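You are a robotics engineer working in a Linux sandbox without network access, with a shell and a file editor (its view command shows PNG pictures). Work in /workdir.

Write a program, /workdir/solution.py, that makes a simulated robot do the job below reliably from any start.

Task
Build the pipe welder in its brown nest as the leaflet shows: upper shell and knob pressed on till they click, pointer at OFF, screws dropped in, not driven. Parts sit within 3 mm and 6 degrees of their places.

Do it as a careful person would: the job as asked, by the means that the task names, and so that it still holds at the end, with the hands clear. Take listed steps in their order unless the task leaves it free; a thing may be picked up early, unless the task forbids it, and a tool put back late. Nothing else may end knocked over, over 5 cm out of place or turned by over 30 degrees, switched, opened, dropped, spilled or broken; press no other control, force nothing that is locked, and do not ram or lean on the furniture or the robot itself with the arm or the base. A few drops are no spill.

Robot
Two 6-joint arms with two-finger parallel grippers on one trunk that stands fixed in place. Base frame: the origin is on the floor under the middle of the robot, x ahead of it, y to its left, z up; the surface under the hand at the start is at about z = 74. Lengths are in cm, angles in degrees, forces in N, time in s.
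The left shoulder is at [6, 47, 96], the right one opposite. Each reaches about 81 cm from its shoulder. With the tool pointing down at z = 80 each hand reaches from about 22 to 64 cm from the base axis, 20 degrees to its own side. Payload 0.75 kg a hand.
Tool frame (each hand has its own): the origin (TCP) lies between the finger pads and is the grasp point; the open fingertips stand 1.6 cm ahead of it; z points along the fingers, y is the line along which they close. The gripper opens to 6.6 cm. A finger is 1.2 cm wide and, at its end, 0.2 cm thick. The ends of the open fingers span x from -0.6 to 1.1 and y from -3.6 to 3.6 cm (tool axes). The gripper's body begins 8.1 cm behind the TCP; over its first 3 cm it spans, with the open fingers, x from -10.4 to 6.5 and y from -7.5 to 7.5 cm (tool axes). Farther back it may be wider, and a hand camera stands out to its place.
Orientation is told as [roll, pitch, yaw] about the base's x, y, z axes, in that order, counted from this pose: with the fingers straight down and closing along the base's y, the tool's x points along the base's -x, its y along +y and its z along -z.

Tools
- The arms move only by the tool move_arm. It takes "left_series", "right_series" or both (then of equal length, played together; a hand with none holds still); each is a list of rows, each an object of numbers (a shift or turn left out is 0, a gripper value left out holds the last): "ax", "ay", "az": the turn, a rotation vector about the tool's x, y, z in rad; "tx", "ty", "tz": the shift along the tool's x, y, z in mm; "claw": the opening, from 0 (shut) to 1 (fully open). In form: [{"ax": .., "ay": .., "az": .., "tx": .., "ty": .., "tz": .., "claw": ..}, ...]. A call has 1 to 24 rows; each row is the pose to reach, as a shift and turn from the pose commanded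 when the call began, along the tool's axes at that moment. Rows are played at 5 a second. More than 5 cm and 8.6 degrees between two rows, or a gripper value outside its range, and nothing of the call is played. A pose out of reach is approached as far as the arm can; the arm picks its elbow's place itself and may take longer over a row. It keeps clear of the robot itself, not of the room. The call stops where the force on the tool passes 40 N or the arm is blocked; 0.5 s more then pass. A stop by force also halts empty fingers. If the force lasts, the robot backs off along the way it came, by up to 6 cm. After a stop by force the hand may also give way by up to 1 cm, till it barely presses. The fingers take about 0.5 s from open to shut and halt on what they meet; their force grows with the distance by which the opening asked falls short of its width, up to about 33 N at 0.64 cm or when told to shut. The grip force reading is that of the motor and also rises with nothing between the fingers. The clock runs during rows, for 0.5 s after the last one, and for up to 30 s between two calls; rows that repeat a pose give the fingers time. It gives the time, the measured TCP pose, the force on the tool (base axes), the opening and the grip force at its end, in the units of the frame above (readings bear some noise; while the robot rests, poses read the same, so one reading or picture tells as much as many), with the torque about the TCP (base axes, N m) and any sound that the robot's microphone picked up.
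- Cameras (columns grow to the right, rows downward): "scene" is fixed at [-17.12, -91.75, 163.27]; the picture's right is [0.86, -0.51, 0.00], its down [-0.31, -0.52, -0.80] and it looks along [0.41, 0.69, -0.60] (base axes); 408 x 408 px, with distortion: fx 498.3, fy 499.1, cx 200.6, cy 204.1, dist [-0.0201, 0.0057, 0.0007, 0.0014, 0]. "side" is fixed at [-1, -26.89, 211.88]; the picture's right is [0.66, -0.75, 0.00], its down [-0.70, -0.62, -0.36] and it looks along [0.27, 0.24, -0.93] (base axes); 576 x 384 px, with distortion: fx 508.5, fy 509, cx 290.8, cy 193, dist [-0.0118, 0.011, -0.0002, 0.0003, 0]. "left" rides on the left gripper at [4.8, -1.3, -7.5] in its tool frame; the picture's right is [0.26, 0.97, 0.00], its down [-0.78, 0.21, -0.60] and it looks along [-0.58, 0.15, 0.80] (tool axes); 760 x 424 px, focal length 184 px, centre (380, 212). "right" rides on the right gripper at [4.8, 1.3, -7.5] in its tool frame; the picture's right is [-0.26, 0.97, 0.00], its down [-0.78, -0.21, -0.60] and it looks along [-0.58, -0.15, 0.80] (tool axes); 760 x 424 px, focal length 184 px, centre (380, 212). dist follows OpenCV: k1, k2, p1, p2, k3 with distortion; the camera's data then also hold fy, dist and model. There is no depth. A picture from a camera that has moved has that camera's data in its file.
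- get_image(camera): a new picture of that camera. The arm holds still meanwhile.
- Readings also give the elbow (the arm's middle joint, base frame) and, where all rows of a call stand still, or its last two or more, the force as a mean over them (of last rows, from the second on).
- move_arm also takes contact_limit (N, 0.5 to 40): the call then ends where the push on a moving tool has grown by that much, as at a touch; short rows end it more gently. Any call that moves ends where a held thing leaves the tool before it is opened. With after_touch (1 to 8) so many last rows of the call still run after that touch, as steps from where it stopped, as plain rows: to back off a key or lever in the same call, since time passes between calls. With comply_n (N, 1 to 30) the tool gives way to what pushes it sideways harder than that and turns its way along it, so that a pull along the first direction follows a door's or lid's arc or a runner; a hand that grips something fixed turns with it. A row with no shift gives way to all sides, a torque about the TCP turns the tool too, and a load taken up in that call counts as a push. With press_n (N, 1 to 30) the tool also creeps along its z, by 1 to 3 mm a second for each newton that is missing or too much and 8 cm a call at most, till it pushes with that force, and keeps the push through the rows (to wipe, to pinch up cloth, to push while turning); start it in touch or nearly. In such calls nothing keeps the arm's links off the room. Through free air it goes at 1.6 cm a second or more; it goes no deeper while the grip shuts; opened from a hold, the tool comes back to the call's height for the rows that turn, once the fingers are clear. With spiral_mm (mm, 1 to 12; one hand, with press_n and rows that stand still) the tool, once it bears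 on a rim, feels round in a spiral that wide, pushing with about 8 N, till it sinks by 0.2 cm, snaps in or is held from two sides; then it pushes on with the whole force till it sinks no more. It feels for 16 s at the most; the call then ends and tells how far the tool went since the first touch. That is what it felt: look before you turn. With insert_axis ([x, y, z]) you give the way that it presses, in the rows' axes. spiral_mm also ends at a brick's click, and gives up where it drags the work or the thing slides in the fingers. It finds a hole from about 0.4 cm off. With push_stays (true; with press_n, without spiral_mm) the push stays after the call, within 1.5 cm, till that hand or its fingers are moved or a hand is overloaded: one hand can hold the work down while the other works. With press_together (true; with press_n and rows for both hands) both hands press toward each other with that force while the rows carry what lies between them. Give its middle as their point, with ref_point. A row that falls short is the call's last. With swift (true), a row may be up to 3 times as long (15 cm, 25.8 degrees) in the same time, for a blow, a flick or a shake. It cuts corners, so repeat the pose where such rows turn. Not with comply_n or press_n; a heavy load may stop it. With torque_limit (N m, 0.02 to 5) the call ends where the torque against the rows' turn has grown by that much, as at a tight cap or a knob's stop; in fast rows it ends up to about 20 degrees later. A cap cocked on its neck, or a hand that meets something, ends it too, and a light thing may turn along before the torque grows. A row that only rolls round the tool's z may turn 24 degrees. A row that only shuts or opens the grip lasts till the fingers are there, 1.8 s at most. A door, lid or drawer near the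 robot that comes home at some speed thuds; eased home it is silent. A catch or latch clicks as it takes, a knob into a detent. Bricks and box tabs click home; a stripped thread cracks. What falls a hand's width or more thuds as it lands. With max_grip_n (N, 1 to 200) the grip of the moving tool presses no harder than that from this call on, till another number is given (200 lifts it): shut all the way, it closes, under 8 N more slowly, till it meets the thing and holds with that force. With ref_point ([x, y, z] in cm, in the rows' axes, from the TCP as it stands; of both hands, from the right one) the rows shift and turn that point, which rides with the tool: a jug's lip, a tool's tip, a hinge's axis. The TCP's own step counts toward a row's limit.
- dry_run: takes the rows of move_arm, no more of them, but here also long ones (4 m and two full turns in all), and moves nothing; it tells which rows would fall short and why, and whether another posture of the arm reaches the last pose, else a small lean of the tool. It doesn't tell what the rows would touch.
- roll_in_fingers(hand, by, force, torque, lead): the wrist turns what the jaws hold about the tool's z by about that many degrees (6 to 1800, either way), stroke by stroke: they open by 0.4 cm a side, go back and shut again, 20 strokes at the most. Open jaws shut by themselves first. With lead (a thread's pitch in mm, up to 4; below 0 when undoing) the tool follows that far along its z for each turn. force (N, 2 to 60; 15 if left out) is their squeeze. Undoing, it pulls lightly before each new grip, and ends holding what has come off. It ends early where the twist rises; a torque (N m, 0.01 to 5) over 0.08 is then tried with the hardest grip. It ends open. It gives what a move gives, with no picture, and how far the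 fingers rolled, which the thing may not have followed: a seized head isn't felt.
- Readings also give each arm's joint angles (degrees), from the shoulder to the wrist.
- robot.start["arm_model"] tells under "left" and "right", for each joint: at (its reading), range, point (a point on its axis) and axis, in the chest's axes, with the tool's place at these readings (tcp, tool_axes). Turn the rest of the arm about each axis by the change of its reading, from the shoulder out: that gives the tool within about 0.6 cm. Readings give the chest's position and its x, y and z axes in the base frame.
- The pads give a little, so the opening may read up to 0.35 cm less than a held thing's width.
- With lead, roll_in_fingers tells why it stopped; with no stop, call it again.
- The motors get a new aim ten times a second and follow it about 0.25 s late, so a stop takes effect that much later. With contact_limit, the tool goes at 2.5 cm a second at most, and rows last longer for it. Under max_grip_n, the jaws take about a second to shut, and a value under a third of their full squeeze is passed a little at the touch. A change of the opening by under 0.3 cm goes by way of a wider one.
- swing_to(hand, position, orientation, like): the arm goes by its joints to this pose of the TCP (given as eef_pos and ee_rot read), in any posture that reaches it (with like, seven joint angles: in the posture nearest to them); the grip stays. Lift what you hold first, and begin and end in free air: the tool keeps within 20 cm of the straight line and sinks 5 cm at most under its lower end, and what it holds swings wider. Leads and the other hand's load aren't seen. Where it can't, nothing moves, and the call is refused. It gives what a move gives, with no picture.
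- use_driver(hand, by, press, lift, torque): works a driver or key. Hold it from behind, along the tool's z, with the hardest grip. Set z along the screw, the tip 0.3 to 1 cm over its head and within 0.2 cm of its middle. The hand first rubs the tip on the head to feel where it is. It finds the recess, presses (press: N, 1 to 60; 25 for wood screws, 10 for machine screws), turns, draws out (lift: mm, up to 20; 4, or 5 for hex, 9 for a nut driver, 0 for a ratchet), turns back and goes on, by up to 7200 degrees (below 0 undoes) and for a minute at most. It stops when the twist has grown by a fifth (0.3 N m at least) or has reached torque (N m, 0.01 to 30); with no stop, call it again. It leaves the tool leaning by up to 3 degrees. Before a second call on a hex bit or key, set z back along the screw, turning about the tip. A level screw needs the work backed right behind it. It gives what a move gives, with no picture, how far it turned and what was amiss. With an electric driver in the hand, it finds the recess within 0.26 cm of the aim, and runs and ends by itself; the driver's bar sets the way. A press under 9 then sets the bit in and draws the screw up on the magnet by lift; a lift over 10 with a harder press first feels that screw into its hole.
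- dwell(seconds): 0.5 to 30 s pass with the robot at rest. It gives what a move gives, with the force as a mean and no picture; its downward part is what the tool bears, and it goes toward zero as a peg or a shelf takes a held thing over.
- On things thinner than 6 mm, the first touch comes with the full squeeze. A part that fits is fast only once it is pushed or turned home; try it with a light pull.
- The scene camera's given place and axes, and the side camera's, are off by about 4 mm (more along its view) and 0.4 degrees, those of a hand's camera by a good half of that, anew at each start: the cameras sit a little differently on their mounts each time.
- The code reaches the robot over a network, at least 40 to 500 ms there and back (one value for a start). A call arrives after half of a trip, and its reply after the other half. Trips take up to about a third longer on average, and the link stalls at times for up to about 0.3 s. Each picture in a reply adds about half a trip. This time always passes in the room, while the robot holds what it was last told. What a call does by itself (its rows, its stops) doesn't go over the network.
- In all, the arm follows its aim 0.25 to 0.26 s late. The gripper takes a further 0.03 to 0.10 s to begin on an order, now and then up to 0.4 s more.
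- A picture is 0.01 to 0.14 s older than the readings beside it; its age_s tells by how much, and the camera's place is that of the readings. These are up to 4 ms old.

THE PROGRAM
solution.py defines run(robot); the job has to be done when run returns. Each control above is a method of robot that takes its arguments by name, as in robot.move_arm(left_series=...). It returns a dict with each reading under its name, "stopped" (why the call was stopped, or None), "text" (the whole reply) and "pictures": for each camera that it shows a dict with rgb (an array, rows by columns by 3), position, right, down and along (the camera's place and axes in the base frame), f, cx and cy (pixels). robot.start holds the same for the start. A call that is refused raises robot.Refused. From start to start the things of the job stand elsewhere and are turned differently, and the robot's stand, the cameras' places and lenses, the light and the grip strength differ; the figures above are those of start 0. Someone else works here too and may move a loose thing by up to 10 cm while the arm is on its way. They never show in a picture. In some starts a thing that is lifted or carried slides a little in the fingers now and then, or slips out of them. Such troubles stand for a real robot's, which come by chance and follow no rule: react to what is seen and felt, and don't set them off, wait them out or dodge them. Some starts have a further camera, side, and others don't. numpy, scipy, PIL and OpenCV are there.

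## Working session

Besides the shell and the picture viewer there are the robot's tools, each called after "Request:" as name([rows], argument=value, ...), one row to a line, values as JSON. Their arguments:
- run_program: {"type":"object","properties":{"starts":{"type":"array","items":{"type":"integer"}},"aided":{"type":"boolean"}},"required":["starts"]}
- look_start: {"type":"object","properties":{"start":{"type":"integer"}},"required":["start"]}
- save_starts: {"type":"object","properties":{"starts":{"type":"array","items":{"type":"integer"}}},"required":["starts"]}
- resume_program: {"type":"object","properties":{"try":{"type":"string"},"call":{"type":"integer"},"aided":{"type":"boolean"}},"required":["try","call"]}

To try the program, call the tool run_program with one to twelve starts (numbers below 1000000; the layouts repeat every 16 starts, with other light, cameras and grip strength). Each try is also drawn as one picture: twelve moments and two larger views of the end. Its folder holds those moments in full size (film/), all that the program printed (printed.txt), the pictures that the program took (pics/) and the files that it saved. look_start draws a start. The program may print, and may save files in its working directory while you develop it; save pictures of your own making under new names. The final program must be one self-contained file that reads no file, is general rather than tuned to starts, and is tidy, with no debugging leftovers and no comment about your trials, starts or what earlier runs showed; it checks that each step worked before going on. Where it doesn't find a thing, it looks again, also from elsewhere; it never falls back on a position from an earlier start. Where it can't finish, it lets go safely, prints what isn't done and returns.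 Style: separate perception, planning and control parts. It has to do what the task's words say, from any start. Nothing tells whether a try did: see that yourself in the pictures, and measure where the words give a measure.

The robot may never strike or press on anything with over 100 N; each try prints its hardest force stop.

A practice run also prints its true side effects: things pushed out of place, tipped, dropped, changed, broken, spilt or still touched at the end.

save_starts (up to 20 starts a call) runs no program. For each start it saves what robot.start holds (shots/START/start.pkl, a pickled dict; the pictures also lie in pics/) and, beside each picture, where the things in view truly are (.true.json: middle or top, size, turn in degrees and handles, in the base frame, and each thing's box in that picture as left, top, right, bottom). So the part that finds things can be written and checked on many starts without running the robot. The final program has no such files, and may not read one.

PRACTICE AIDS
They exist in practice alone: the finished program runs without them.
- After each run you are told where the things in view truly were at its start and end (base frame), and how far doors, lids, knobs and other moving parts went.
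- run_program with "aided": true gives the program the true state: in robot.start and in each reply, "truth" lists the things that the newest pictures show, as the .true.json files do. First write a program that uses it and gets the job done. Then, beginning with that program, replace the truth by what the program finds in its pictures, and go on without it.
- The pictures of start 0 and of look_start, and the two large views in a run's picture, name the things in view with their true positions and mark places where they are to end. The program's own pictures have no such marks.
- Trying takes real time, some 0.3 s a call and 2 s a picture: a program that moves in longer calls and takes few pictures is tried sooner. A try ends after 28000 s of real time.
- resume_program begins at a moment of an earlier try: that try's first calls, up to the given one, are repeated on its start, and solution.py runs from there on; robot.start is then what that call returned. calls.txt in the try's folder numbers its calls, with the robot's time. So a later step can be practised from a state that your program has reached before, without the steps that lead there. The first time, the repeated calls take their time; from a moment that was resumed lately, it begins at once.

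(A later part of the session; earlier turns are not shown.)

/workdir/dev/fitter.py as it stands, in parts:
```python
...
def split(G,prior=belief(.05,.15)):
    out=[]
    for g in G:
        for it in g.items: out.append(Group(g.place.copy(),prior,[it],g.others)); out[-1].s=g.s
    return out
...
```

Request:
run_program(starts=[68,69,70,71,72,73,74,75,76,77,78,79], aided=true)

```text
start 68: the program ran to its end; ended at 792 s after 492 calls; force stops 0; side effects: none; picture: runs/033_start68/film.png
truly, at the start (base frame, cm): lower shell middle [34.2, 28.7, 74.9], turned -173.0 degrees; heater unit middle [54.2, 30.2, 76.1], turned -12.0 degrees; lamp keeper middle [32.3, -11.8, 74.6], turned 73.0 degrees; shaft bush middle [52.3, -36.7, 75.2], turned -106.0 degrees; dial thermostat middle [54.1, -29.6, 76.7], turned 165.0 degrees; terminal block middle [54.1, -21.4, 75.0], turned -92.0 degrees; blue capacitor middle [66.3, -30.9, 75.0], turned -29.0 degrees; rocker switch middle [75.3, -32.5, 74.8], turned -171.0 degrees; mains inlet middle [43.3, -31.0, 74.8], turned 84.0 degrees; mica shield middle [58.4, -38.0, 76.0], turned -90.0 degrees; upper shell middle [34.1, -30.9, 74.9], turned -89.0 degrees; pointer knob middle [41.1, -42.7, 74.8], turned -174.0 degrees; leaflet middle [77.7, -7.1, 87.3], turned -90.0 degrees
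truly, at the end (base frame, cm): lower shell middle [34.2, 28.7, 74.9], turned -173.0 degrees; heater unit middle [54.2, 30.2, 76.1], turned -12.0 degrees; green indicator middle [47.7, -26.6, 76.2], turned -90.0 degrees; red indicator middle [47.7, -31.2, 76.2], turned -90.0 degrees; lamp keeper middle [32.3, -11.8, 74.6], turned 73.0 degrees; shaft bush middle [52.3, -36.7, 75.2], turned -106.0 degrees; dial thermostat middle [54.1, -29.6, 76.7], turned 165.0 degrees; terminal block middle [54.1, -21.4, 75.0], turned -92.0 degrees; blue capacitor middle [66.3, -30.9, 75.0], turned -29.0 degrees; rocker switch middle [75.3, -32.5, 74.8], turned -171.0 degrees; mains inlet middle [43.3, -31.0, 74.8], turned 84.0 degrees; mica shield middle [58.4, -38.0, 76.0], turned -90.0 degrees; shell screw middle [57.7, 4.0, 75.7], turned -75.0 degrees; shell screw middle [57.7, 0.5, 75.7], turned -90.0 degrees; shell screw middle [55.8, -3.2, 74.5], turned -68.0 degrees; shell screw middle [57.7, -3.0, 75.7], turned -44.0 degrees
late

start 69: the program ran to its end; ended at 779 s after 532 calls; force stops 0; side effects: none; picture: runs/033_start69/film.png
truly, at the start (base frame, cm): lower shell middle [33.8, 26.1, 74.9], turned -101.0 degrees; heater unit middle [51.0, 22.3, 75.8], turned 10.0 degrees; red indicator middle [47.7, -31.2, 76.2], turned -90.0 degrees; lamp keeper middle [29.6, -16.1, 74.6], turned -95.0 degrees; shaft bush middle [55.4, -27.9, 75.2], turned -151.0 degrees; dial thermostat middle [31.3, -9.9, 76.1], turned -55.0 degrees; terminal block middle [51.6, -25.3, 75.6], turned 110.0 degrees; blue capacitor middle [53.4, -35.1, 75.6], turned 43.0 degrees; rocker switch middle [36.9, -42.8, 74.8], turned 31.0 degrees; mains inlet middle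 [49.1, -34.9, 75.4], turned -10.0 degrees; mica shield middle [58.4, -38.0, 76.0], turned -90.0 degrees; upper shell middle [32.7, -31.6, 74.9], turned -95.0 degrees; pointer knob middle [54.9, -44.3, 74.8], turned 65.0 degrees; black test plug middle [52.1, -55.0, 74.6], turned -90.0 degrees; black test lead middle [38.7, -57.6, 74.2]; black test plug middle [52.1, -60.2, 74.6], turned -90.0 degrees
truly, at the end (base frame, cm): lower shell middle [44.2, -11.3, 75.9], turned -90.0 degrees; heater unit middle [51.0, 22.3, 75.8], turned 10.0 degrees; red indicator middle [47.7, -31.2, 76.2], turned -90.0 degrees; lamp keeper middle [29.6, -16.1, 74.6], turned -95.0 degrees; shaft bush middle [55.4, -27.9, 75.2], turned -151.0 degrees; dial thermostat middle [31.3, -9.9, 76.1], turned -55.0 degrees; terminal block middle [51.6, -25.3, 75.6], turned 110.0 degrees; blue capacitor middle [53.4, -35.1, 75.6], turned 43.0 degrees; rocker switch middle [36.9, -42.8, 74.8], turned 31.0 degrees; mains inlet middle [49.1, -34.9, 75.4], turned -10.0 degrees; mica shield middle [58.4, -38.0, 76.0], turned -90.0 degrees; shell screw middle [44.3, -6.2, 78.2], turned -91.0 degrees; shell screw middle [46.5, 3.3, 75.2], turned -139.0 degrees; shell screw middle [57.7, -6.5, 75.7], turned -90.0 degrees; shell screw middle [47.6, -16.6, 78.2], turned 175.0 degrees; upper shell middle [44.2, -11.3, 77.9], turned -90.0 degrees
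late

start 70: the program ran to its end; ended at 776 s after 596 calls; force stops 0; side effects: none; picture: runs/033_start70/film.png
truly, at the start (base frame, cm): lower shell middle [31.3, 42.9, 74.9], turned 2.0 degrees; heater unit middle [54.7, 29.3, 75.8], turned 83.0 degrees; green indicator middle [42.7, -26.6, 76.2], turned -90.0 degrees; red indicator middle [42.7, -31.2, 76.2], turned -90.0 degrees; lamp keeper middle [50.4, -18.8, 74.6], turned 121.0 degrees; shaft bush middle [62.0, -29.9, 74.6], turned 126.0 degrees; dial thermostat middle [56.7, -18.9, 76.1], turned 59.0 degrees; terminal block middle [46.5, -29.4, 75.6], turned -26.0 degrees; blue capacitor middle [25.9, -22.7, 75.0], turned -132.0 degrees; rocker switch middle [43.2, -23.4, 75.2], turned -30.0 degrees; mains inlet middle [60.8, -34.4, 74.8], turned 5.0 degrees; mica shield middle [53.4, -38.0, 76.0], turned -90.0 degrees; upper shell middle [28.5, -33.3, 74.9], turned -87.0 degrees; pointer knob middle [33.3, -44.3, 74.8], turned -159.0 degrees; leaflet middle [70.6, -2.9, 87.3], turned -89.0 degrees
truly, at the end (base frame, cm): lower shell middle [31.3, 42.9, 74.9], turned 2.0 degrees; heater unit middle [54.7, 29.3, 75.8], turned 83.0 degrees; red indicator middle [42.7, -31.2, 76.2], turned -90.0 degrees; lamp keeper middle [50.4, -18.8, 74.6], turned 121.0 degrees; shaft bush middle [62.0, -29.9, 74.6], turned 126.0 degrees; dial thermostat middle [56.7, -18.9, 76.1], turned 59.0 degrees; terminal block middle [46.5, -29.4, 75.6], turned -26.0 degrees; blue capacitor middle [25.9, -22.7, 75.0], turned -132.0 degrees; rocker switch middle [43.2, -23.4, 75.2], turned -30.0 degrees; mains inlet middle [60.8, -34.4, 74.8], turned 5.0 degrees; mica shield middle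 [53.4, -38.0, 76.0], turned -90.0 degrees; shell screw middle [48.1, 2.9, 74.2], turned -130.0 degrees; shell screw middle [52.7, 0.5, 75.7], turned -122.0 degrees; shell screw middle [52.7, -3.0, 75.7], turned -73.0 degrees; shell screw middle [52.7, -6.5, 75.7], turned -101.0 degrees; shell screw middle [52.7, -10.0, 75.7], turned -98.0 degrees
late

start 71: the program ran to its end; ended at 782 s after 538 calls; force stops 0; side effects: pw screw is still touched; picture: runs/033_start71/film.png
truly, at the start (base frame, cm): lower shell middle [32.3, 33.8, 74.9], turned -86.0 degrees; heater unit middle [54.5, 36.6, 75.9], turned 124.0 degrees; green indicator middle [47.7, -21.6, 76.2], turned -90.0 degrees; red indicator middle [47.7, -26.2, 76.2], turned -90.0 degrees; lamp keeper middle [31.1, -14.1, 74.6], turned 85.0 degrees; shaft bush middle [66.6, -35.8, 74.6], turned -168.0 degrees; dial thermostat middle [58.3, -14.0, 76.1], turned -2.0 degrees; terminal block middle [53.1, -37.1, 75.6], turned 117.0 degrees; blue capacitor middle [50.5, -32.0, 75.6], turned -141.0 degrees; rocker switch middle [28.7, -10.0, 74.8], turned -15.0 degrees; mains inlet middle [57.9, -29.7, 75.4], turned 157.0 degrees; mica shield middle [58.4, -33.0, 76.0], turned -90.0 degrees; upper shell middle [33.9, -27.6, 74.9], turned -85.0 degrees; pointer knob middle [43.6, -34.3, 75.1], turned -125.0 degrees
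truly, at the end (base frame, cm): lower shell middle [44.2, -6.2, 75.9], turned -90.0 degrees; heater unit middle [54.5, 36.6, 75.9], turned 124.0 degrees; green indicator middle [47.7, -21.6, 76.2], turned -90.0 degrees; red indicator middle [47.7, -26.2, 76.2], turned -90.0 degrees; lamp keeper middle [31.1, -14.1, 74.6], turned 85.0 degrees; shaft bush middle [66.6, -35.8, 74.6], turned -168.0 degrees; dial thermostat middle [58.3, -14.0, 76.1], turned -2.0 degrees; terminal block middle [53.1, -37.1, 75.6], turned 117.0 degrees; blue capacitor middle [50.5, -32.0, 75.6], turned -141.0 degrees; rocker switch middle [28.7, -10.0, 74.8], turned -15.0 degrees; mains inlet middle [57.9, -29.7, 75.4], turned 157.0 degrees; mica shield middle [58.4, -33.0, 76.0], turned -90.0 degrees; shell screw middle [49.1, -1.5, 78.2], turned 4.0 degrees; shell screw middle [44.4, -1.1, 78.2], turned -70.0 degrees; shell screw middle [48.0, 1.8, 75.2], turned -176.0 degrees; shell screw middle [39.6, -5.6, 75.5], turned 131.0 degrees
late

start 72: the program ran to its end; ended at 790 s after 658 calls; force stops 0; side effects: none; picture: runs/033_start72/film.png
truly, at the start (base frame, cm): lower shell middle [30.8, 32.6, 74.9], turned 174.0 degrees; heater unit middle [36.4, 15.2, 75.9], turned 8.0 degrees; green indicator middle [42.7, -36.6, 76.2], turned -90.0 degrees; red indicator middle [42.7, -41.2, 76.2], turned -90.0 degrees; lamp keeper middle [25.5, -29.7, 74.6], turned -149.0 degrees; shaft bush middle [63.3, -46.6, 74.6], turned -110.0 degrees; dial thermostat middle [38.3, -51.1, 76.4], turned 112.0 degrees; terminal block middle [61.8, -31.3, 75.0], turned 74.0 degrees; blue capacitor middle [52.2, -26.8, 75.0], turned 19.0 degrees; rocker switch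 middle [57.4, -36.9, 75.1], turned -45.0 degrees; mains inlet middle [25.4, -20.0, 74.8], turned 70.0 degrees; mica shield middle [53.4, -48.0, 76.0], turned -90.0 degrees; upper shell middle [29.2, -43.3, 74.9], turned -89.0 degrees; pointer knob middle [47.4, -52.7, 75.4], turned -164.0 degrees; black test plug middle [47.1, -65.0, 74.6], turned -90.0 degrees; black test lead middle [33.7, -67.6, 74.2]
truly, at the end (base frame, cm): lower shell middle [30.8, 32.6, 74.9], turned 174.0 degrees; heater unit middle [36.4, 15.2, 75.9], turned 8.0 degrees; lamp keeper middle [25.5, -29.7, 74.6], turned -149.0 degrees; shaft bush middle [63.3, -46.6, 74.6], turned -110.0 degrees; dial thermostat middle [38.3, -51.1, 76.4], turned 112.0 degrees; terminal block middle [61.8, -31.3, 75.0], turned 74.0 degrees; blue capacitor middle [52.2, -26.8, 75.0], turned 19.0 degrees; rocker switch middle [57.4, -36.9, 75.1], turned -45.0 degrees; mains inlet middle [25.4, -20.0, 74.8], turned 70.0 degrees; mica shield middle [53.4, -48.0, 76.0], turned -90.0 degrees; shell screw middle [52.7, -5.8, 76.3], turned -38.0 degrees; shell screw middle [52.7, -9.5, 75.7], turned -106.0 degrees; shell screw middle [52.7, -13.1, 75.7], turned -90.0 degrees; shell screw middle [52.7, -16.5, 75.7], turned 2.0 degrees; shell screw middle [56.9, -17.7, 74.2], turned -86.0 degrees; upper shell middle [29.2, -43.3, 74.9], turned -89.0 degrees
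late

start 73: the program ran to its end; ended at 803 s after 671 calls; force stops 0; side effects: pw screw is still touched; picture: runs/033_start73/film.png
truly, at the start (base frame, cm): lower shell middle [25.8, 23.3, 74.9], turned 98.0 degrees; heater unit middle [44.0, 20.0, 75.8], turned 6.0 degrees; green indicator middle [37.7, -31.6, 76.2], turned -90.0 degrees; red indicator middle [37.7, -36.2, 76.2], turned -90.0 degrees; lamp keeper middle [57.3, -37.2, 74.6], turned -140.0 degrees; shaft bush middle [53.4, -47.0, 74.6], turned 39.0 degrees; dial thermostat middle [22.2, -26.3, 76.1], turned 34.0 degrees; terminal block middle [33.5, -44.1, 75.0], turned -177.0 degrees; blue capacitor middle [45.4, -39.0, 75.6], turned 99.0 degrees; rocker switch middle [41.0, -33.5, 75.4], turned 146.0 degrees; mains inlet middle [44.4, -22.4, 74.8], turned 168.0 degrees; mica shield middle [48.4, -43.0, 76.0], turned -90.0 degrees; upper shell middle [23.4, -40.3, 74.9], turned -101.0 degrees; pointer knob middle [34.8, -49.0, 75.1], turned -22.0 degrees; leaflet middle [65.7, -8.6, 87.3], turned -88.0 degrees; black test plug middle [42.1, -60.0, 74.6], turned -90.0 degrees
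truly, at the end (base frame, cm): lower shell middle [34.2, -16.2, 75.9], turned -90.0 degrees; heater unit middle [44.0, 20.0, 75.8], turned 6.0 degrees; green indicator middle [37.7, -31.6, 76.2], turned -90.0 degrees; red indicator middle [37.7, -36.2, 76.2], turned -90.0 degrees; lamp keeper middle [57.3, -37.2, 74.6], turned -140.0 degrees; shaft bush middle [53.4, -47.0, 74.6], turned 39.0 degrees; dial thermostat middle [22.2, -26.3, 76.1], turned 34.0 degrees; terminal block middle [33.5, -44.1, 75.0], turned -177.0 degrees; blue capacitor middle [45.4, -39.0, 75.6], turned 99.0 degrees; rocker switch middle [41.0, -33.5, 75.4], turned 146.0 degrees; mains inlet middle [44.4, -22.4, 74.8], turned 168.0 degrees; mica shield middle [48.4, -43.0, 76.0], turned -90.0 degrees; shell screw middle [47.7, -1.0, 75.7], turned -90.0 degrees; shell screw middle [34.5, -11.0, 78.2], turned -103.0 degrees; shell screw middle [28.6, -9.7, 83.6], turned 15.0 degrees; upper shell middle [34.2, -16.2, 77.9], turned -91.0 degrees
late

start 74: the program ran to its end; ended at 791 s after 518 calls; force stops 0; side effects: none; picture: runs/033_start74/film.png
truly, at the start (base frame, cm): lower shell middle [33.0, 40.2, 74.9], turned -102.0 degrees; heater unit middle [55.0, 22.7, 75.8], turned -65.0 degrees; lamp keeper middle [61.5, -12.2, 74.6], turned 168.0 degrees; shaft bush middle [62.9, -22.2, 74.6], turned -85.0 degrees; dial thermostat middle [53.5, -22.9, 76.7], turned -152.0 degrees; terminal block middle [51.4, -37.5, 75.6], turned -27.0 degrees; blue capacitor middle [55.0, -39.8, 74.4], turned 91.0 degrees; rocker switch middle [67.8, -37.9, 74.8], turned -177.0 degrees; mains inlet middle [30.3, -5.6, 74.8], turned -99.0 degrees; mica shield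 middle [58.4, -33.0, 76.0], turned -90.0 degrees; upper shell middle [34.0, -29.4, 74.9], turned -94.0 degrees; pointer knob middle [46.9, -31.0, 75.4], turned -126.0 degrees
truly, at the end (base frame, cm): lower shell middle [33.0, 40.2, 74.9], turned -102.0 degrees; heater unit middle [55.0, 22.7, 75.8], turned -65.0 degrees; green indicator middle [47.7, -21.6, 76.2], turned -90.0 degrees; red indicator middle [47.7, -26.2, 76.2], turned -90.0 degrees; lamp keeper middle [61.5, -12.2, 74.6], turned 168.0 degrees; shaft bush middle [62.9, -22.2, 74.6], turned -85.0 degrees; dial thermostat middle [53.5, -22.9, 76.7], turned -152.0 degrees; terminal block middle [51.4, -37.5, 75.6], turned -27.0 degrees; blue capacitor middle [55.0, -39.8, 74.4], turned 91.0 degrees; rocker switch middle [67.8, -37.9, 74.8], turned -177.0 degrees; mains inlet middle [30.3, -5.6, 74.8], turned -99.0 degrees; mica shield middle [58.4, -33.0, 76.0], turned -90.0 degrees; shell screw middle [57.7, 9.0, 75.7], turned -59.0 degrees; shell screw middle [57.7, 2.0, 75.7], turned -120.0 degrees; shell screw middle [52.9, -2.6, 74.2], turned 32.0 degrees; shell screw middle [53.5, -5.0, 74.2], turned -96.0 degrees
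late

start 75: the program ran to its end; ended at 791 s after 499 calls; force stops 0; side effects: pw screw is still touched; picture: runs/033_start75/film.png
truly, at the start (base frame, cm): lower shell middle [30.6, 24.2, 74.9], turned -100.0 degrees; heater unit middle [43.5, 15.0, 76.4], turned 93.0 degrees; green indicator middle [42.7, -31.6, 76.2], turned -90.0 degrees; red indicator middle [42.7, -36.2, 76.2], turned -90.0 degrees; lamp keeper middle [57.6, -47.4, 75.0], turned -89.0 degrees; shaft bush middle [51.0, -19.3, 74.6], turned 139.0 degrees; dial thermostat middle [27.5, -5.8, 76.1], turned 127.0 degrees; terminal block middle [56.6, -36.8, 75.6], turned 118.0 degrees; blue capacitor middle [38.7, -46.2, 75.3], turned 97.0 degrees; rocker switch middle [55.2, -20.1, 74.8], turned 100.0 degrees; mains inlet middle [30.6, -30.1, 74.8], turned 29.0 degrees; mica shield middle [53.4, -43.0, 76.0], turned -90.0 degrees; shell screw middle [52.7, -1.0, 75.7], turned -90.0 degrees; shell screw middle [52.7, -4.5, 75.7], turned -90.0 degrees; shell screw middle [52.7, -8.0, 75.7], turned -90.0 degrees; upper shell middle [29.6, -40.4, 74.9], turned -91.0 degrees
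truly, at the end (base frame, cm): lower shell middle [39.2, -16.3, 75.9], turned -90.0 degrees; heater unit middle [43.5, 15.0, 76.4], turned 93.0 degrees; shaft bush middle [51.0, -19.3, 74.6], turned 139.0 degrees; dial thermostat middle [27.5, -5.8, 76.1], turned 127.0 degrees; terminal block middle [56.6, -36.8, 75.6], turned 118.0 degrees; blue capacitor middle [38.7, -46.2, 75.3], turned 97.0 degrees; rocker switch middle [55.2, -20.1, 74.8], turned 100.0 degrees; mains inlet middle [30.6, -30.1, 74.8], turned 29.0 degrees; shell screw middle [47.5, -7.8, 74.8], turned -76.0 degrees; shell screw middle [52.7, -4.5, 75.7], turned -90.0 degrees; shell screw middle [42.8, 1.1, 75.2], turned -154.0 degrees; shell screw middle [42.5, -21.5, 78.2], turned -87.0 degrees; upper shell middle [39.2, -16.2, 77.9], turned -91.0 degrees; pointer knob middle [38.5, -40.6, 75.1], turned -119.0 degrees; leaflet middle [72.4, -8.4, 87.3], turned -102.0 degrees
late

start 76: the program ran to its end; ended at 797 s after 528 calls; force stops 0; side effects: none; picture: runs/033_start76/film.png
truly, at the start (base frame, cm): lower shell middle [35.7, 19.0, 74.9], turned -14.0 degrees; heater unit middle [53.4, 19.8, 76.1], turned -57.0 degrees; green indicator middle [47.7, -31.6, 76.2], turned -90.0 degrees; red indicator middle [47.7, -36.2, 76.2], turned -90.0 degrees; lamp keeper middle [61.0, -21.6, 74.6], turned -46.0 degrees; shaft bush middle [37.7, -49.6, 74.6], turned 154.0 degrees; dial thermostat middle [30.5, -24.9, 76.1], turned 86.0 degrees; terminal block middle [60.8, -3.3, 75.0], turned -87.0 degrees; blue capacitor middle [31.8, -20.4, 75.0], turned 176.0 degrees; rocker switch middle [30.8, 0.0, 74.8], turned -56.0 degrees; mains inlet middle [57.1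, -27.5, 74.7], turned 75.0 degrees; mica shield middle [58.4, -43.0, 76.0], turned -90.0 degrees; upper shell middle [37.1, -39.5, 74.9], turned -88.0 degrees; pointer knob middle [52.4, -43.5, 75.4], turned 83.0 degrees; black test plug middle [52.1, -60.0, 74.6], turned -90.0 degrees; black test lead middle [38.7, -62.6, 74.2]
truly, at the end (base frame, cm): lower shell middle [35.7, 19.0, 74.9], turned -14.0 degrees; heater unit middle [53.4, 19.8, 76.1], turned -57.0 degrees; lamp keeper middle [61.0, -21.6, 74.6], turned -46.0 degrees; shaft bush middle [37.7, -49.6, 74.6], turned 154.0 degrees; dial thermostat middle [30.5, -24.9, 76.1], turned 86.0 degrees; terminal block middle [60.8, -3.3, 75.0], turned -87.0 degrees; blue capacitor middle [31.8, -20.4, 75.0], turned 176.0 degrees; rocker switch middle [30.8, 0.0, 74.8], turned -56.0 degrees; mains inlet middle [57.1, -27.5, 74.7], turned 75.0 degrees; mica shield middle [58.4, -43.0, 76.0], turned -90.0 degrees; shell screw middle [57.5, -1.5, 76.8], turned -123.0 degrees; shell screw middle [57.7, -4.5, 75.7], turned -164.0 degrees; shell screw middle [54.0, -7.5, 74.2], turned -178.0 degrees; shell screw middle [57.7, -11.5, 75.7], turned -90.0 degrees; shell screw middle [57.7, -15.0, 75.7], turned -126.0 degrees; upper shell middle [37.1, -39.5, 74.9], turned -88.0 degrees
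late

start 77: the program ran to its end; ended at 782 s after 536 calls; force stops 2, the hardest at 40 N; side effects: pw screw is still touched; picture: runs/033_start77/film.png
truly, at the start (base frame, cm): lower shell middle [30.4, 42.9, 74.9], turned 162.0 degrees; heater unit middle [47.2, 28.9, 76.3], turned 77.0 degrees; green indicator middle [42.7, -16.6, 76.2], turned -90.0 degrees; red indicator middle [42.7, -21.2, 76.2], turned -90.0 degrees; lamp keeper middle [55.6, -32.9, 75.2], turned 13.0 degrees; shaft bush middle [57.9, -19.0, 74.6], turned 93.0 degrees; dial thermostat middle [32.4, -34.1, 76.1], turned 49.0 degrees; terminal block middle [61.2, -19.9, 75.0], turned 91.0 degrees; blue capacitor middle [42.4, -12.2, 74.4], turned 8.0 degrees; rocker switch middle [62.0, -27.0, 74.8], turned -98.0 degrees; mains inlet middle [57.6, -28.5, 75.1], turned -94.0 degrees; mica shield middle [53.4, -28.0, 76.0], turned -90.0 degrees; upper shell middle [27.0, -22.9, 74.9], turned -91.0 degrees; pointer knob middle [40.3, -30.1, 75.4], turned 73.0 degrees; leaflet middle [70.3, 12.4, 87.3], turned -87.0 degrees
truly, at the end (base frame, cm): lower shell middle [39.2, -1.2, 75.9], turned -90.0 degrees; heater unit middle [47.2, 28.9, 76.3], turned 77.0 degrees; green indicator middle [42.7, -16.6, 76.2], turned -90.0 degrees; red indicator middle [42.7, -21.2, 76.2], turned -90.0 degrees; lamp keeper middle [55.6, -32.9, 75.2], turned 13.0 degrees; shaft bush middle [57.9, -19.0, 74.6], turned 93.0 degrees; dial thermostat middle [32.4, -34.1, 76.1], turned 49.0 degrees; terminal block middle [61.2, -19.9, 75.0], turned 91.0 degrees; blue capacitor middle [42.4, -12.2, 74.4], turned 8.0 degrees; rocker switch middle [62.0, -27.0, 74.8], turned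 -98.0 degrees; mains inlet middle [57.6, -28.5, 75.1], turned -94.0 degrees; mica shield middle [53.4, -28.0, 76.0], turned -90.0 degrees; shell screw middle [44.0, 3.7, 80.1], turned 108.0 degrees; shell screw middle [52.7, 10.5, 75.7], turned -90.0 degrees; shell screw middle [52.7, 7.0, 75.7], turned -90.0 degrees; shell screw middle [52.6, 0.6, 76.7], turned -63.0 degrees
late

start 78: the program ran to its end; ended at 780 s after 529 calls; force stops 0; side effects: none; picture: runs/033_start78/film.png
truly, at the start (base frame, cm): lower shell middle [32.1, 30.4, 74.9], turned -65.0 degrees; heater unit middle [48.0, 28.2, 76.2], turned -69.0 degrees; green indicator middle [42.7, -26.6, 76.2], turned -90.0 degrees; lamp keeper middle [23.0, -15.8, 74.6], turned -85.0 degrees; shaft bush middle [39.7, -29.6, 75.2], turned -84.0 degrees; dial thermostat middle [44.2, -45.5, 76.1], turned -66.0 degrees; terminal block middle [56.1, -21.3, 75.0], turned 73.0 degrees; blue capacitor middle [52.7, -16.9, 75.0], turned -31.0 degrees; rocker switch middle [28.5, -14.2, 74.8], turned 149.0 degrees; mains inlet middle [22.5, -21.1, 74.8], turned 10.0 degrees; mica shield middle [53.4, -38.0, 76.0], turned -90.0 degrees; upper shell middle [30.2, -35.2, 74.9], turned -88.0 degrees; pointer knob middle [52.7, -42.1, 75.4], turned -23.0 degrees; leaflet middle [71.1, 0.3, 87.3], turned -97.0 degrees
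truly, at the end (base frame, cm): lower shell middle [32.1, 30.4, 74.9], turned -65.0 degrees; heater unit middle [48.0, 28.2, 76.2], turned -69.0 degrees; lamp keeper middle [23.0, -15.8, 74.6], turned -85.0 degrees; shaft bush middle [39.7, -29.6, 75.2], turned -84.0 degrees; dial thermostat middle [44.2, -45.5, 76.1], turned -66.0 degrees; terminal block middle [56.1, -21.3, 75.0], turned 73.0 degrees; blue capacitor middle [52.7, -16.9, 75.0], turned -31.0 degrees; rocker switch middle [28.5, -14.2, 74.8], turned 149.0 degrees; mains inlet middle [22.5, -21.1, 74.8], turned 10.0 degrees; mica shield middle [53.4, -38.0, 76.0], turned -90.0 degrees; shell screw middle [52.7, 4.0, 75.7], turned -130.0 degrees; shell screw middle [52.7, 0.5, 75.7], turned -105.0 degrees; shell screw middle [52.8, -6.4, 75.8], turned -65.0 degrees; shell screw middle [47.5, -4.9, 74.2], turned 150.0 degrees; shell screw middle [52.7, -10.0, 75.7], turned -77.0 degrees; upper shell middle [30.2, -35.2, 74.9], turned -88.0 degrees
late

start 79: the program ran to its end; ended at 832 s after 510 calls; force stops 0; side effects: none; picture: runs/033_start79/film.png
truly, at the start (base frame, cm): lower shell middle [33.5, 28.4, 74.9], turned -77.0 degrees; heater unit middle [54.8, 29.2, 76.0], turned 164.0 degrees; green indicator middle [47.7, -21.6, 76.2], turned -90.0 degrees; red indicator middle [47.7, -26.2, 76.2], turned -90.0 degrees; lamp keeper middle [66.4, -33.3, 74.6], turned -67.0 degrees; shaft bush middle [58.8, -23.6, 75.2], turned -59.0 degrees; dial thermostat middle [56.0, -11.8, 76.1], turned -13.0 degrees; terminal block middle [68.9, -26.1, 75.0], turned -83.0 degrees; blue capacitor middle [29.6, 4.1, 75.0], turned -106.0 degrees; rocker switch middle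 [30.8, -2.7, 74.8], turned 149.0 degrees; mains inlet middle [27.5, -15.5, 74.8], turned -67.0 degrees; mica shield middle [58.4, -33.0, 76.0], turned -90.0 degrees; upper shell middle [34.9, -30.6, 74.9], turned 105.0 degrees; pointer knob middle [49.2, -34.2, 75.4], turned -5.0 degrees
truly, at the end (base frame, cm): lower shell middle [44.2, -6.2, 75.9], turned -89.0 degrees; heater unit middle [53.9, 27.3, 76.0], turned 140.0 degrees; red indicator middle [47.7, -26.2, 76.2], turned -90.0 degrees; lamp keeper middle [66.4, -33.3, 74.6], turned -67.0 degrees; shaft bush middle [58.8, -23.6, 75.2], turned -59.0 degrees; dial thermostat middle [56.0, -11.8, 76.1], turned -13.0 degrees; terminal block middle [68.9, -26.1, 75.0], turned -83.0 degrees; blue capacitor middle [29.6, 4.1, 75.0], turned -106.0 degrees; rocker switch middle [30.8, -2.7, 74.8], turned 149.0 degrees; mains inlet middle [27.5, -15.5, 74.8], turned -67.0 degrees; mica shield middle [58.4, -33.0, 76.0], turned -90.0 degrees; shell screw middle [52.5, 2.4, 75.3], turned -99.0 degrees; shell screw middle [44.3, -1.1, 78.2], turned -114.0 degrees; shell screw middle [37.0, 27.9, 74.2], turned -150.0 degrees; shell screw middle [47.8, -11.4, 78.2], turned -102.0 degrees; upper shell middle [44.2, -6.2, 77.9], turned -90.0 degrees
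late
```

```bash
cd /workdir; cat > /tmp/cl.py <<'EOF'
import re,glob,numpy as np,collections
R=[]
for f in sorted(glob.glob('/workdir/runs/033_start*/log.txt')):
    ap=0
    for l in open(f,errors='ignore'):
        if ' near ' in l: ap+=1; k=0
        m=re.match(r'\d+ c(\d+) CLOSE (\d) (\w+) (\d+) \[(.*?)\] \[(.*?)\] \[(.*?)\] (\S+) (\S+) (\S+) (\S+)',l)
        if m:
            k+=1; A=lambda s:np.array(s.split(),float)
            R.append(dict(run=f[-10:-8],call=int(m[1]),v=int(m[2]),side=m[3],lean=int(m[4]),h=A(m[5]),d=A(m[6]),hand=A(m[7]),tilt=float(m[8]),gap=float(m[9]),grip=float(m[10]),hit=m[11]=='HIT',k=k,ap=ap))
def tab(name,key):
    G=collections.defaultdict(list)
    for r in R: G[key(r)].append(r)
    print(name); 
    for g in sorted(G): x=G[g]; print('  ',g,len(x),'hits',sum(r['hit'] for r in x),'lift %.2f tilt %.1f gap %.2f grip %.1f'%tuple(np.mean([[r['d'][2],r['tilt'],r['gap'],r['grip']] for r in x],0)),'lift>=.2: %d'%sum(r['d'][2]>.15 for r in x))
if __name__=='__main__':
    tab('variant',lambda r:r['v']); tab('lean',lambda r:r['lean']); tab('x',lambda r:round(r['h'][0]/.15)*.15); tab('z',lambda r:round(r['h'][2]/.15)*.15); tab('y',lambda r:round(abs(r['h'][1])/.1)*.1); tab('k',lambda r:r['k'])
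    for r in R:
        if r['hit']: print(*r.values())
EOF
python /tmp/cl.py; grep -h -E "HIT|WEDGE|MISHAP|jammed|STOPPED" runs/033_start{68,70,72,74,76,78}/log.txt | cut -c1-150
```

```text
variant
   0 193 hits 4 lift 0.06 tilt 2.4 gap 0.44 grip 20.0 lift>=.2: 3
   1 84 hits 2 lift 0.07 tilt 2.3 gap 0.45 grip 17.1 lift>=.2: 4
   2 185 hits 4 lift 0.06 tilt 2.7 gap 0.45 grip 17.2 lift>=.2: 8
   3 87 hits 0 lift 0.05 tilt 2.4 gap 0.48 grip 7.3 lift>=.2: 2
lean
   16 87 hits 2 lift 0.06 tilt 2.3 gap 0.45 grip 15.8 lift>=.2: 2
   24 157 hits 1 lift 0.06 tilt 2.5 gap 0.45 grip 16.3 lift>=.2: 4
   32 305 hits 7 lift 0.07 tilt 2.5 gap 0.45 grip 17.0 lift>=.2: 11
x
   -0.75 3 hits 0 lift 0.07 tilt 3.3 gap 0.36 grip 16.1 lift>=.2: 0
   -0.6 6 hits 0 lift 0.05 tilt 3.0 gap 0.45 grip 18.5 lift>=.2: 0
   -0.44999999999999996 40 hits 3 lift 0.08 tilt 3.1 gap 0.45 grip 17.9 lift>=.2: 3
   -0.3 137 hits 0 lift 0.06 tilt 2.3 gap 0.45 grip 18.1 lift>=.2: 3
   -0.15 173 hits 4 lift 0.06 tilt 2.3 gap 0.45 grip 16.1 lift>=.2: 4
   0.0 114 hits 2 lift 0.06 tilt 2.3 gap 0.45 grip 16.7 lift>=.2: 6
   0.15 58 hits 1 lift 0.06 tilt 2.8 gap 0.45 grip 13.6 lift>=.2: 1
   0.3 14 hits 0 lift 0.06 tilt 3.7 gap 0.45 grip 16.7 lift>=.2: 0
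   0.44999999999999996 4 hits 0 lift 0.03 tilt 3.8 gap 0.45 grip 13.8 lift>=.2: 0
z
   -1.05 2 hits 0 lift 0.00 tilt 3.0 gap 0.45 grip 14.2 lift>=.2: 0
   -0.8999999999999999 47 hits 0 lift 0.07 tilt 3.1 gap 0.44 grip 16.8 lift>=.2: 3
   -0.75 127 hits 2 lift 0.07 tilt 2.2 gap 0.46 grip 16.8 lift>=.2: 3
   -0.6 159 hits 5 lift 0.06 tilt 2.5 gap 0.45 grip 17.4 lift>=.2: 5
   -0.44999999999999996 180 hits 3 lift 0.06 tilt 2.5 gap 0.45 grip 16.3 lift>=.2: 6
   -0.3 30 hits 0 lift 0.05 tilt 2.9 gap 0.46 grip 14.4 lift>=.2: 0
   -0.15 4 hits 0 lift 0.00 tilt 1.2 gap 0.46 grip 10.0 lift>=.2: 0
y
   0.0 245 hits 3 lift 0.06 tilt 1.9 gap 0.45 grip 16.4 lift>=.2: 5
   0.1 262 hits 5 lift 0.06 tilt 2.8 gap 0.45 grip 16.5 lift>=.2: 9
   0.2 38 hits 1 lift 0.06 tilt 4.1 gap 0.44 grip 18.9 lift>=.2: 2
   0.30000000000000004 3 hits 0 lift 0.10 tilt 2.0 gap 0.43 grip 19.6 lift>=.2: 0
   0.4 1 hits 1 lift 0.20 tilt 12.0 gap 0.35 grip 6.5 lift>=.2: 1
k
   1 116 hits 5 lift 0.07 tilt 2.3 gap 0.45 grip 17.6 lift>=.2: 8
   2 110 hits 1 lift 0.06 tilt 2.1 gap 0.46 grip 17.2 lift>=.2: 4
   3 109 hits 2 lift 0.06 tilt 2.3 gap 0.45 grip 16.1 lift>=.2: 1
   4 107 hits 0 lift 0.06 tilt 2.7 gap 0.45 grip 15.4 lift>=.2: 2
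   5 107 hits 2 lift 0.05 tilt 3.0 gap 0.45 grip 16.6 lift>=.2: 2
68 361 2 right 24 [ 0.03 -0.03 -0.78] [0.14 0.   0.1 ] [0.1  0.09 0.04] 2.0 0.42 25.8 True 2 13
70 31 0 left 32 [-0.15  0.11 -0.57] [ 0.25 -0.14  0.1 ] [-0.07 -0.04  0.01] 0.0 0.43 33.7 True 1 1
72 228 0 right 32 [-0.16  0.07 -0.64] [-0.24  0.15  0.1 ] [ 0.13 -0.05  0.03] 8.0 0.46 32.4 True 1 9
74 36 0 left 32 [-0.22 -0.13 -0.49] [-0.35  0.07  0.1 ] [0.06 0.22 0.06] 3.0 0.43 33.6 True 3 1
74 162 2 right 32 [-0.08 -0.1  -0.64] [-0.28  0.    0.2 ] [ 0.07  0.08 -0.  ] 4.0 0.49 14.8 True 3 6
74 215 1 right 32 [-0.39  0.08 -0.54] [-0.28 -0.14  0.1 ] [-0.21 -0.19 -0.13] 1.0 0.49 11.4 True 5 8
76 52 0 right 16 [-0.41 -0.05 -0.38] [ 0.22 -0.01  0.1 ] [0.   0.11 0.03] 1.0 0.38 25.5 True 1 2
76 196 2 right 32 [ 0.12  0.4  -0.43] [-0.21 -0.21  0.2 ] [ 0.08 -0.34  0.06] 12.0 0.35 6.5 True 5 8
78 29 1 right 16 [-0.03  0.05 -0.71] [-0.21 -0.07  0.2 ] [ 0.01 -0.06  0.09] 3.0 0.45 30.6 True 1 1
78 173 2 left 32 [-0.46  0.21 -0.59] [ 0.28 -0.    0.2 ] [-0.1  -0.13 -0.14] 16.0 0.21 5.7 True 1 7
585 c361 CLOSE 2 right 24 [0.03 -0.03 -0.78] [0.14 0.00 0.10] [0.10 0.09 0.04] 2 0.42 25.80 HIT 
590 c365 jammed [-0.10 0.05 -0.80] [7.90 6.90 -7.30] 
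593 c368 STOPPED stopped in row 1 (right hand): the held thing left the tool; the commanded pose is now the measured one 
593 c368 MISHAP stopped in row 1 (right hand): the held thing left the tool; the commanded pose is now the measured one 
605 c374 WEDGE [0.18 0.30 0.24] 1 [0.00 0.00 0.00] 
619 c382 MISHAP the fingers missed the screw 4 
631 c388 UNWEDGED False 
55 c31 CLOSE 0 left 32 [-0.15 0.11 -0.57] [0.25 -0.14 0.10] [-0.07 -0.04 0.01] 0 0.43 33.70 HIT 
58 c34 jammed [-0.20 0.08 -1.08] [4.30 -6.00 -9.40] 
61 c38 STOPPED stopped in row 1 (left hand): the held thing left the tool; the commanded pose is now the measured one 
61 c38 MISHAP stopped in row 1 (left hand): the held thing left the tool; the commanded pose is now the measured one 
72 c44 WEDGE [0.18 -0.20 0.14] 1 [0.00 0.00 0.00] 
92 c59 UNWEDGED True 
277 c228 CLOSE 0 right 32 [-0.16 0.07 -0.64] [-0.24 0.15 0.10] [0.13 -0.05 0.03] 8 0.46 32.40 HIT 
280 c232 jammed [-0.08 -0.13 -0.71] [3.10 3.70 -9.10] 
282 c234 jammed [-0.06 -0.16 -0.45] [9.90 4.10 -16.30] 
283 c236 MISHAP the screw 5 slipped out 
284 c237 STOPPED stopped in row 1 (right hand): the held thing left the tool; the commanded pose is now the measured one 
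284 c237 MISHAP stopped in row 1 (right hand): the held thing left the tool; the commanded pose is now the measured one 
295 c243 UNWEDGED False 
68 c36 CLOSE 0 left 32 [-0.22 -0.13 -0.49] [-0.35 0.07 0.10] [0.06 0.22 0.06] 3 0.43 33.60 HIT 
70 c38 jammed [-0.12 0.10 -1.07] [6.30 -4.30 -7.40] 
76 c44 STOPPED stopped in row 1 (left hand): the held thing left the tool; the commanded pose is now the measured one 
76 c44 MISHAP stopped in row 1 (left hand): the held thing left the tool; the commanded pose is now the measured one 
87 c50 WEDGE [-0.22 0.40 0.34] 6 [-0.20 0.50 0.45] 
105 c61 jammed [-0.08 0.09 -1.23] [6.60 -3.20 -7.70] 
109 c65 STOPPED stopped in row 1 (left hand): the held thing left the tool; the commanded pose is now the measured one 
109 c65 MISHAP stopped in row 1 (left hand): the held thing left the tool; the commanded pose is now the measured one 
120 c71 WEDGE [-0.02 -0.00 -0.06] 0 [0.00 0.00 0.00] 
144 c87 UNWEDGED True 
265 c162 CLOSE 2 right 32 [-0.08 -0.10 -0.64] [-0.28 0.00 0.20] [0.07 0.08 -0.00] 4 0.49 14.80 HIT 
268 c165 jammed [-0.05 -0.08 -0.96] [-6.10 -3.90 -7.70] 
275 c171 STOPPED stopped in row 1 (right hand): the held thing left the tool; the commanded pose is now the measured one 
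275 c171 MISHAP stopped in row 1 (right hand): the held thing left the tool; the commanded pose is now the measured one 
286 c177 WEDGE [-0.02 -0.00 -0.06] 4 [0.00 0.00 0.00] 
307 c190 UNWEDGED True 
340 c215 CLOSE 1 right 32 [-0.39 0.08 -0.54] [-0.28 -0.14 0.10] [-0.21 -0.19 -0.13] 1 0.49 11.40 HIT 
343 c217 jammed [-0.11 -0.10 -1.20] [9.30 6.40 -7.60] 
349 c223 jammed [-0.15 -0.06 -0.81] [7.30 6.90 -13.40] 
359 c232 STOPPED stopped in row 1 (right hand): the held thing left the tool; the commanded pose is now the measured one 
359 c232 MISHAP stopped in row 1 (right hand): the held thing left the tool; the commanded pose is now the measured one 
359 c233 STOPPED stopped in row 1 (right hand): the held thing left the tool; the commanded pose is now the measured one 
359 c233 MISHAP stopped in row 1 (right hand): the held thing left the tool; the commanded pose is now the measured one 
371 c239 WEDGE [-0.02 -0.00 -0.06] 0 [0.00 0.00 0.00] 
397 c257 UNWEDGED True 
90 c52 CLOSE 0 right 16 [-0.41 -0.05 -0.38] [0.22 -0.01 0.10] [0.00 0.11 0.03] 1 0.38 25.50 HIT 
92 c53 jammed [-0.01 -0.00 -1.25] [7.30 5.60 -9.40] 
97 c58 STOPPED stopped in row 1 (right hand): the held thing left the tool; the commanded pose is now the measured one 
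97 c58 MISHAP stopped in row 1 (right hand): the held thing left the tool; the commanded pose is now the measured one 
109 c64 UNWEDGED False 
274 c173 STOPPED stopped in row 1 (right hand): the held thing left the tool; the commanded pose is now the measured one 
274 c173 MISHAP stopped in row 1 (right hand): the held thing left the tool; the commanded pose is now the measured one 
307 c196 CLOSE 2 right 32 [0.12 0.40 -0.43] [-0.21 -0.21 0.20] [0.08 -0.34 0.06] 12 0.35 6.50 HIT 
309 c197 jammed [-0.05 -0.14 -1.13] [9.10 7.80 -8.80] 
314 c201 jammed [-0.04 -0.11 -1.04] [14.10 11.70 -12.80] 
320 c207 jammed [-0.08 -0.22 -0.84] [14.90 10.30 -22.60] 
328 c215 jammed [-0.11 0.04 -0.55] [5.40 5.00 -27.40] 
329 c216 MISHAP the screw 1 doesn't come out 
342 c222 UNWEDGED False 
56 c29 CLOSE 1 right 16 [-0.03 0.05 -0.71] [-0.21 -0.07 0.20] [0.01 -0.06 0.09] 3 0.45 30.60 HIT 
59 c32 jammed [-0.17 -0.18 -1.05] [-0.10 0.30 -9.60] 
65 c38 MISHAP the screw 4 slipped out 
66 c39 STOPPED stopped in row 1 (right hand): the held thing left the tool; the commanded pose is now the measured one 
66 c39 MISHAP stopped in row 1 (right hand): the held thing left the tool; the commanded pose is now the measured one 
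76 c45 WEDGE [-0.12 -0.30 0.34] 8 [0.00 0.00 0.00] 
96 c58 jammed [-0.08 -0.12 -1.02] [5.30 3.60 -7.10] 
101 c63 STOPPED stopped in row 1 (right hand): the held thing left the tool; the commanded pose is now the measured one 
101 c63 MISHAP stopped in row 1 (right hand): the held thing left the tool; the commanded pose is now the measured one 
112 c69 WEDGE [-0.02 -0.00 -0.06] 3 [0.00 0.00 0.00] 
133 c83 UNWEDGED True 
266 c173 CLOSE 2 left 32 [-0.46 0.21 -0.59] [0.28 -0.00 0.20] [-0.10 -0.13 -0.14] 16 0.21 5.70 HIT 
266 c173 MISHAP the fingers missed the screw 3 
278 c179 UNWEDGED False 
```

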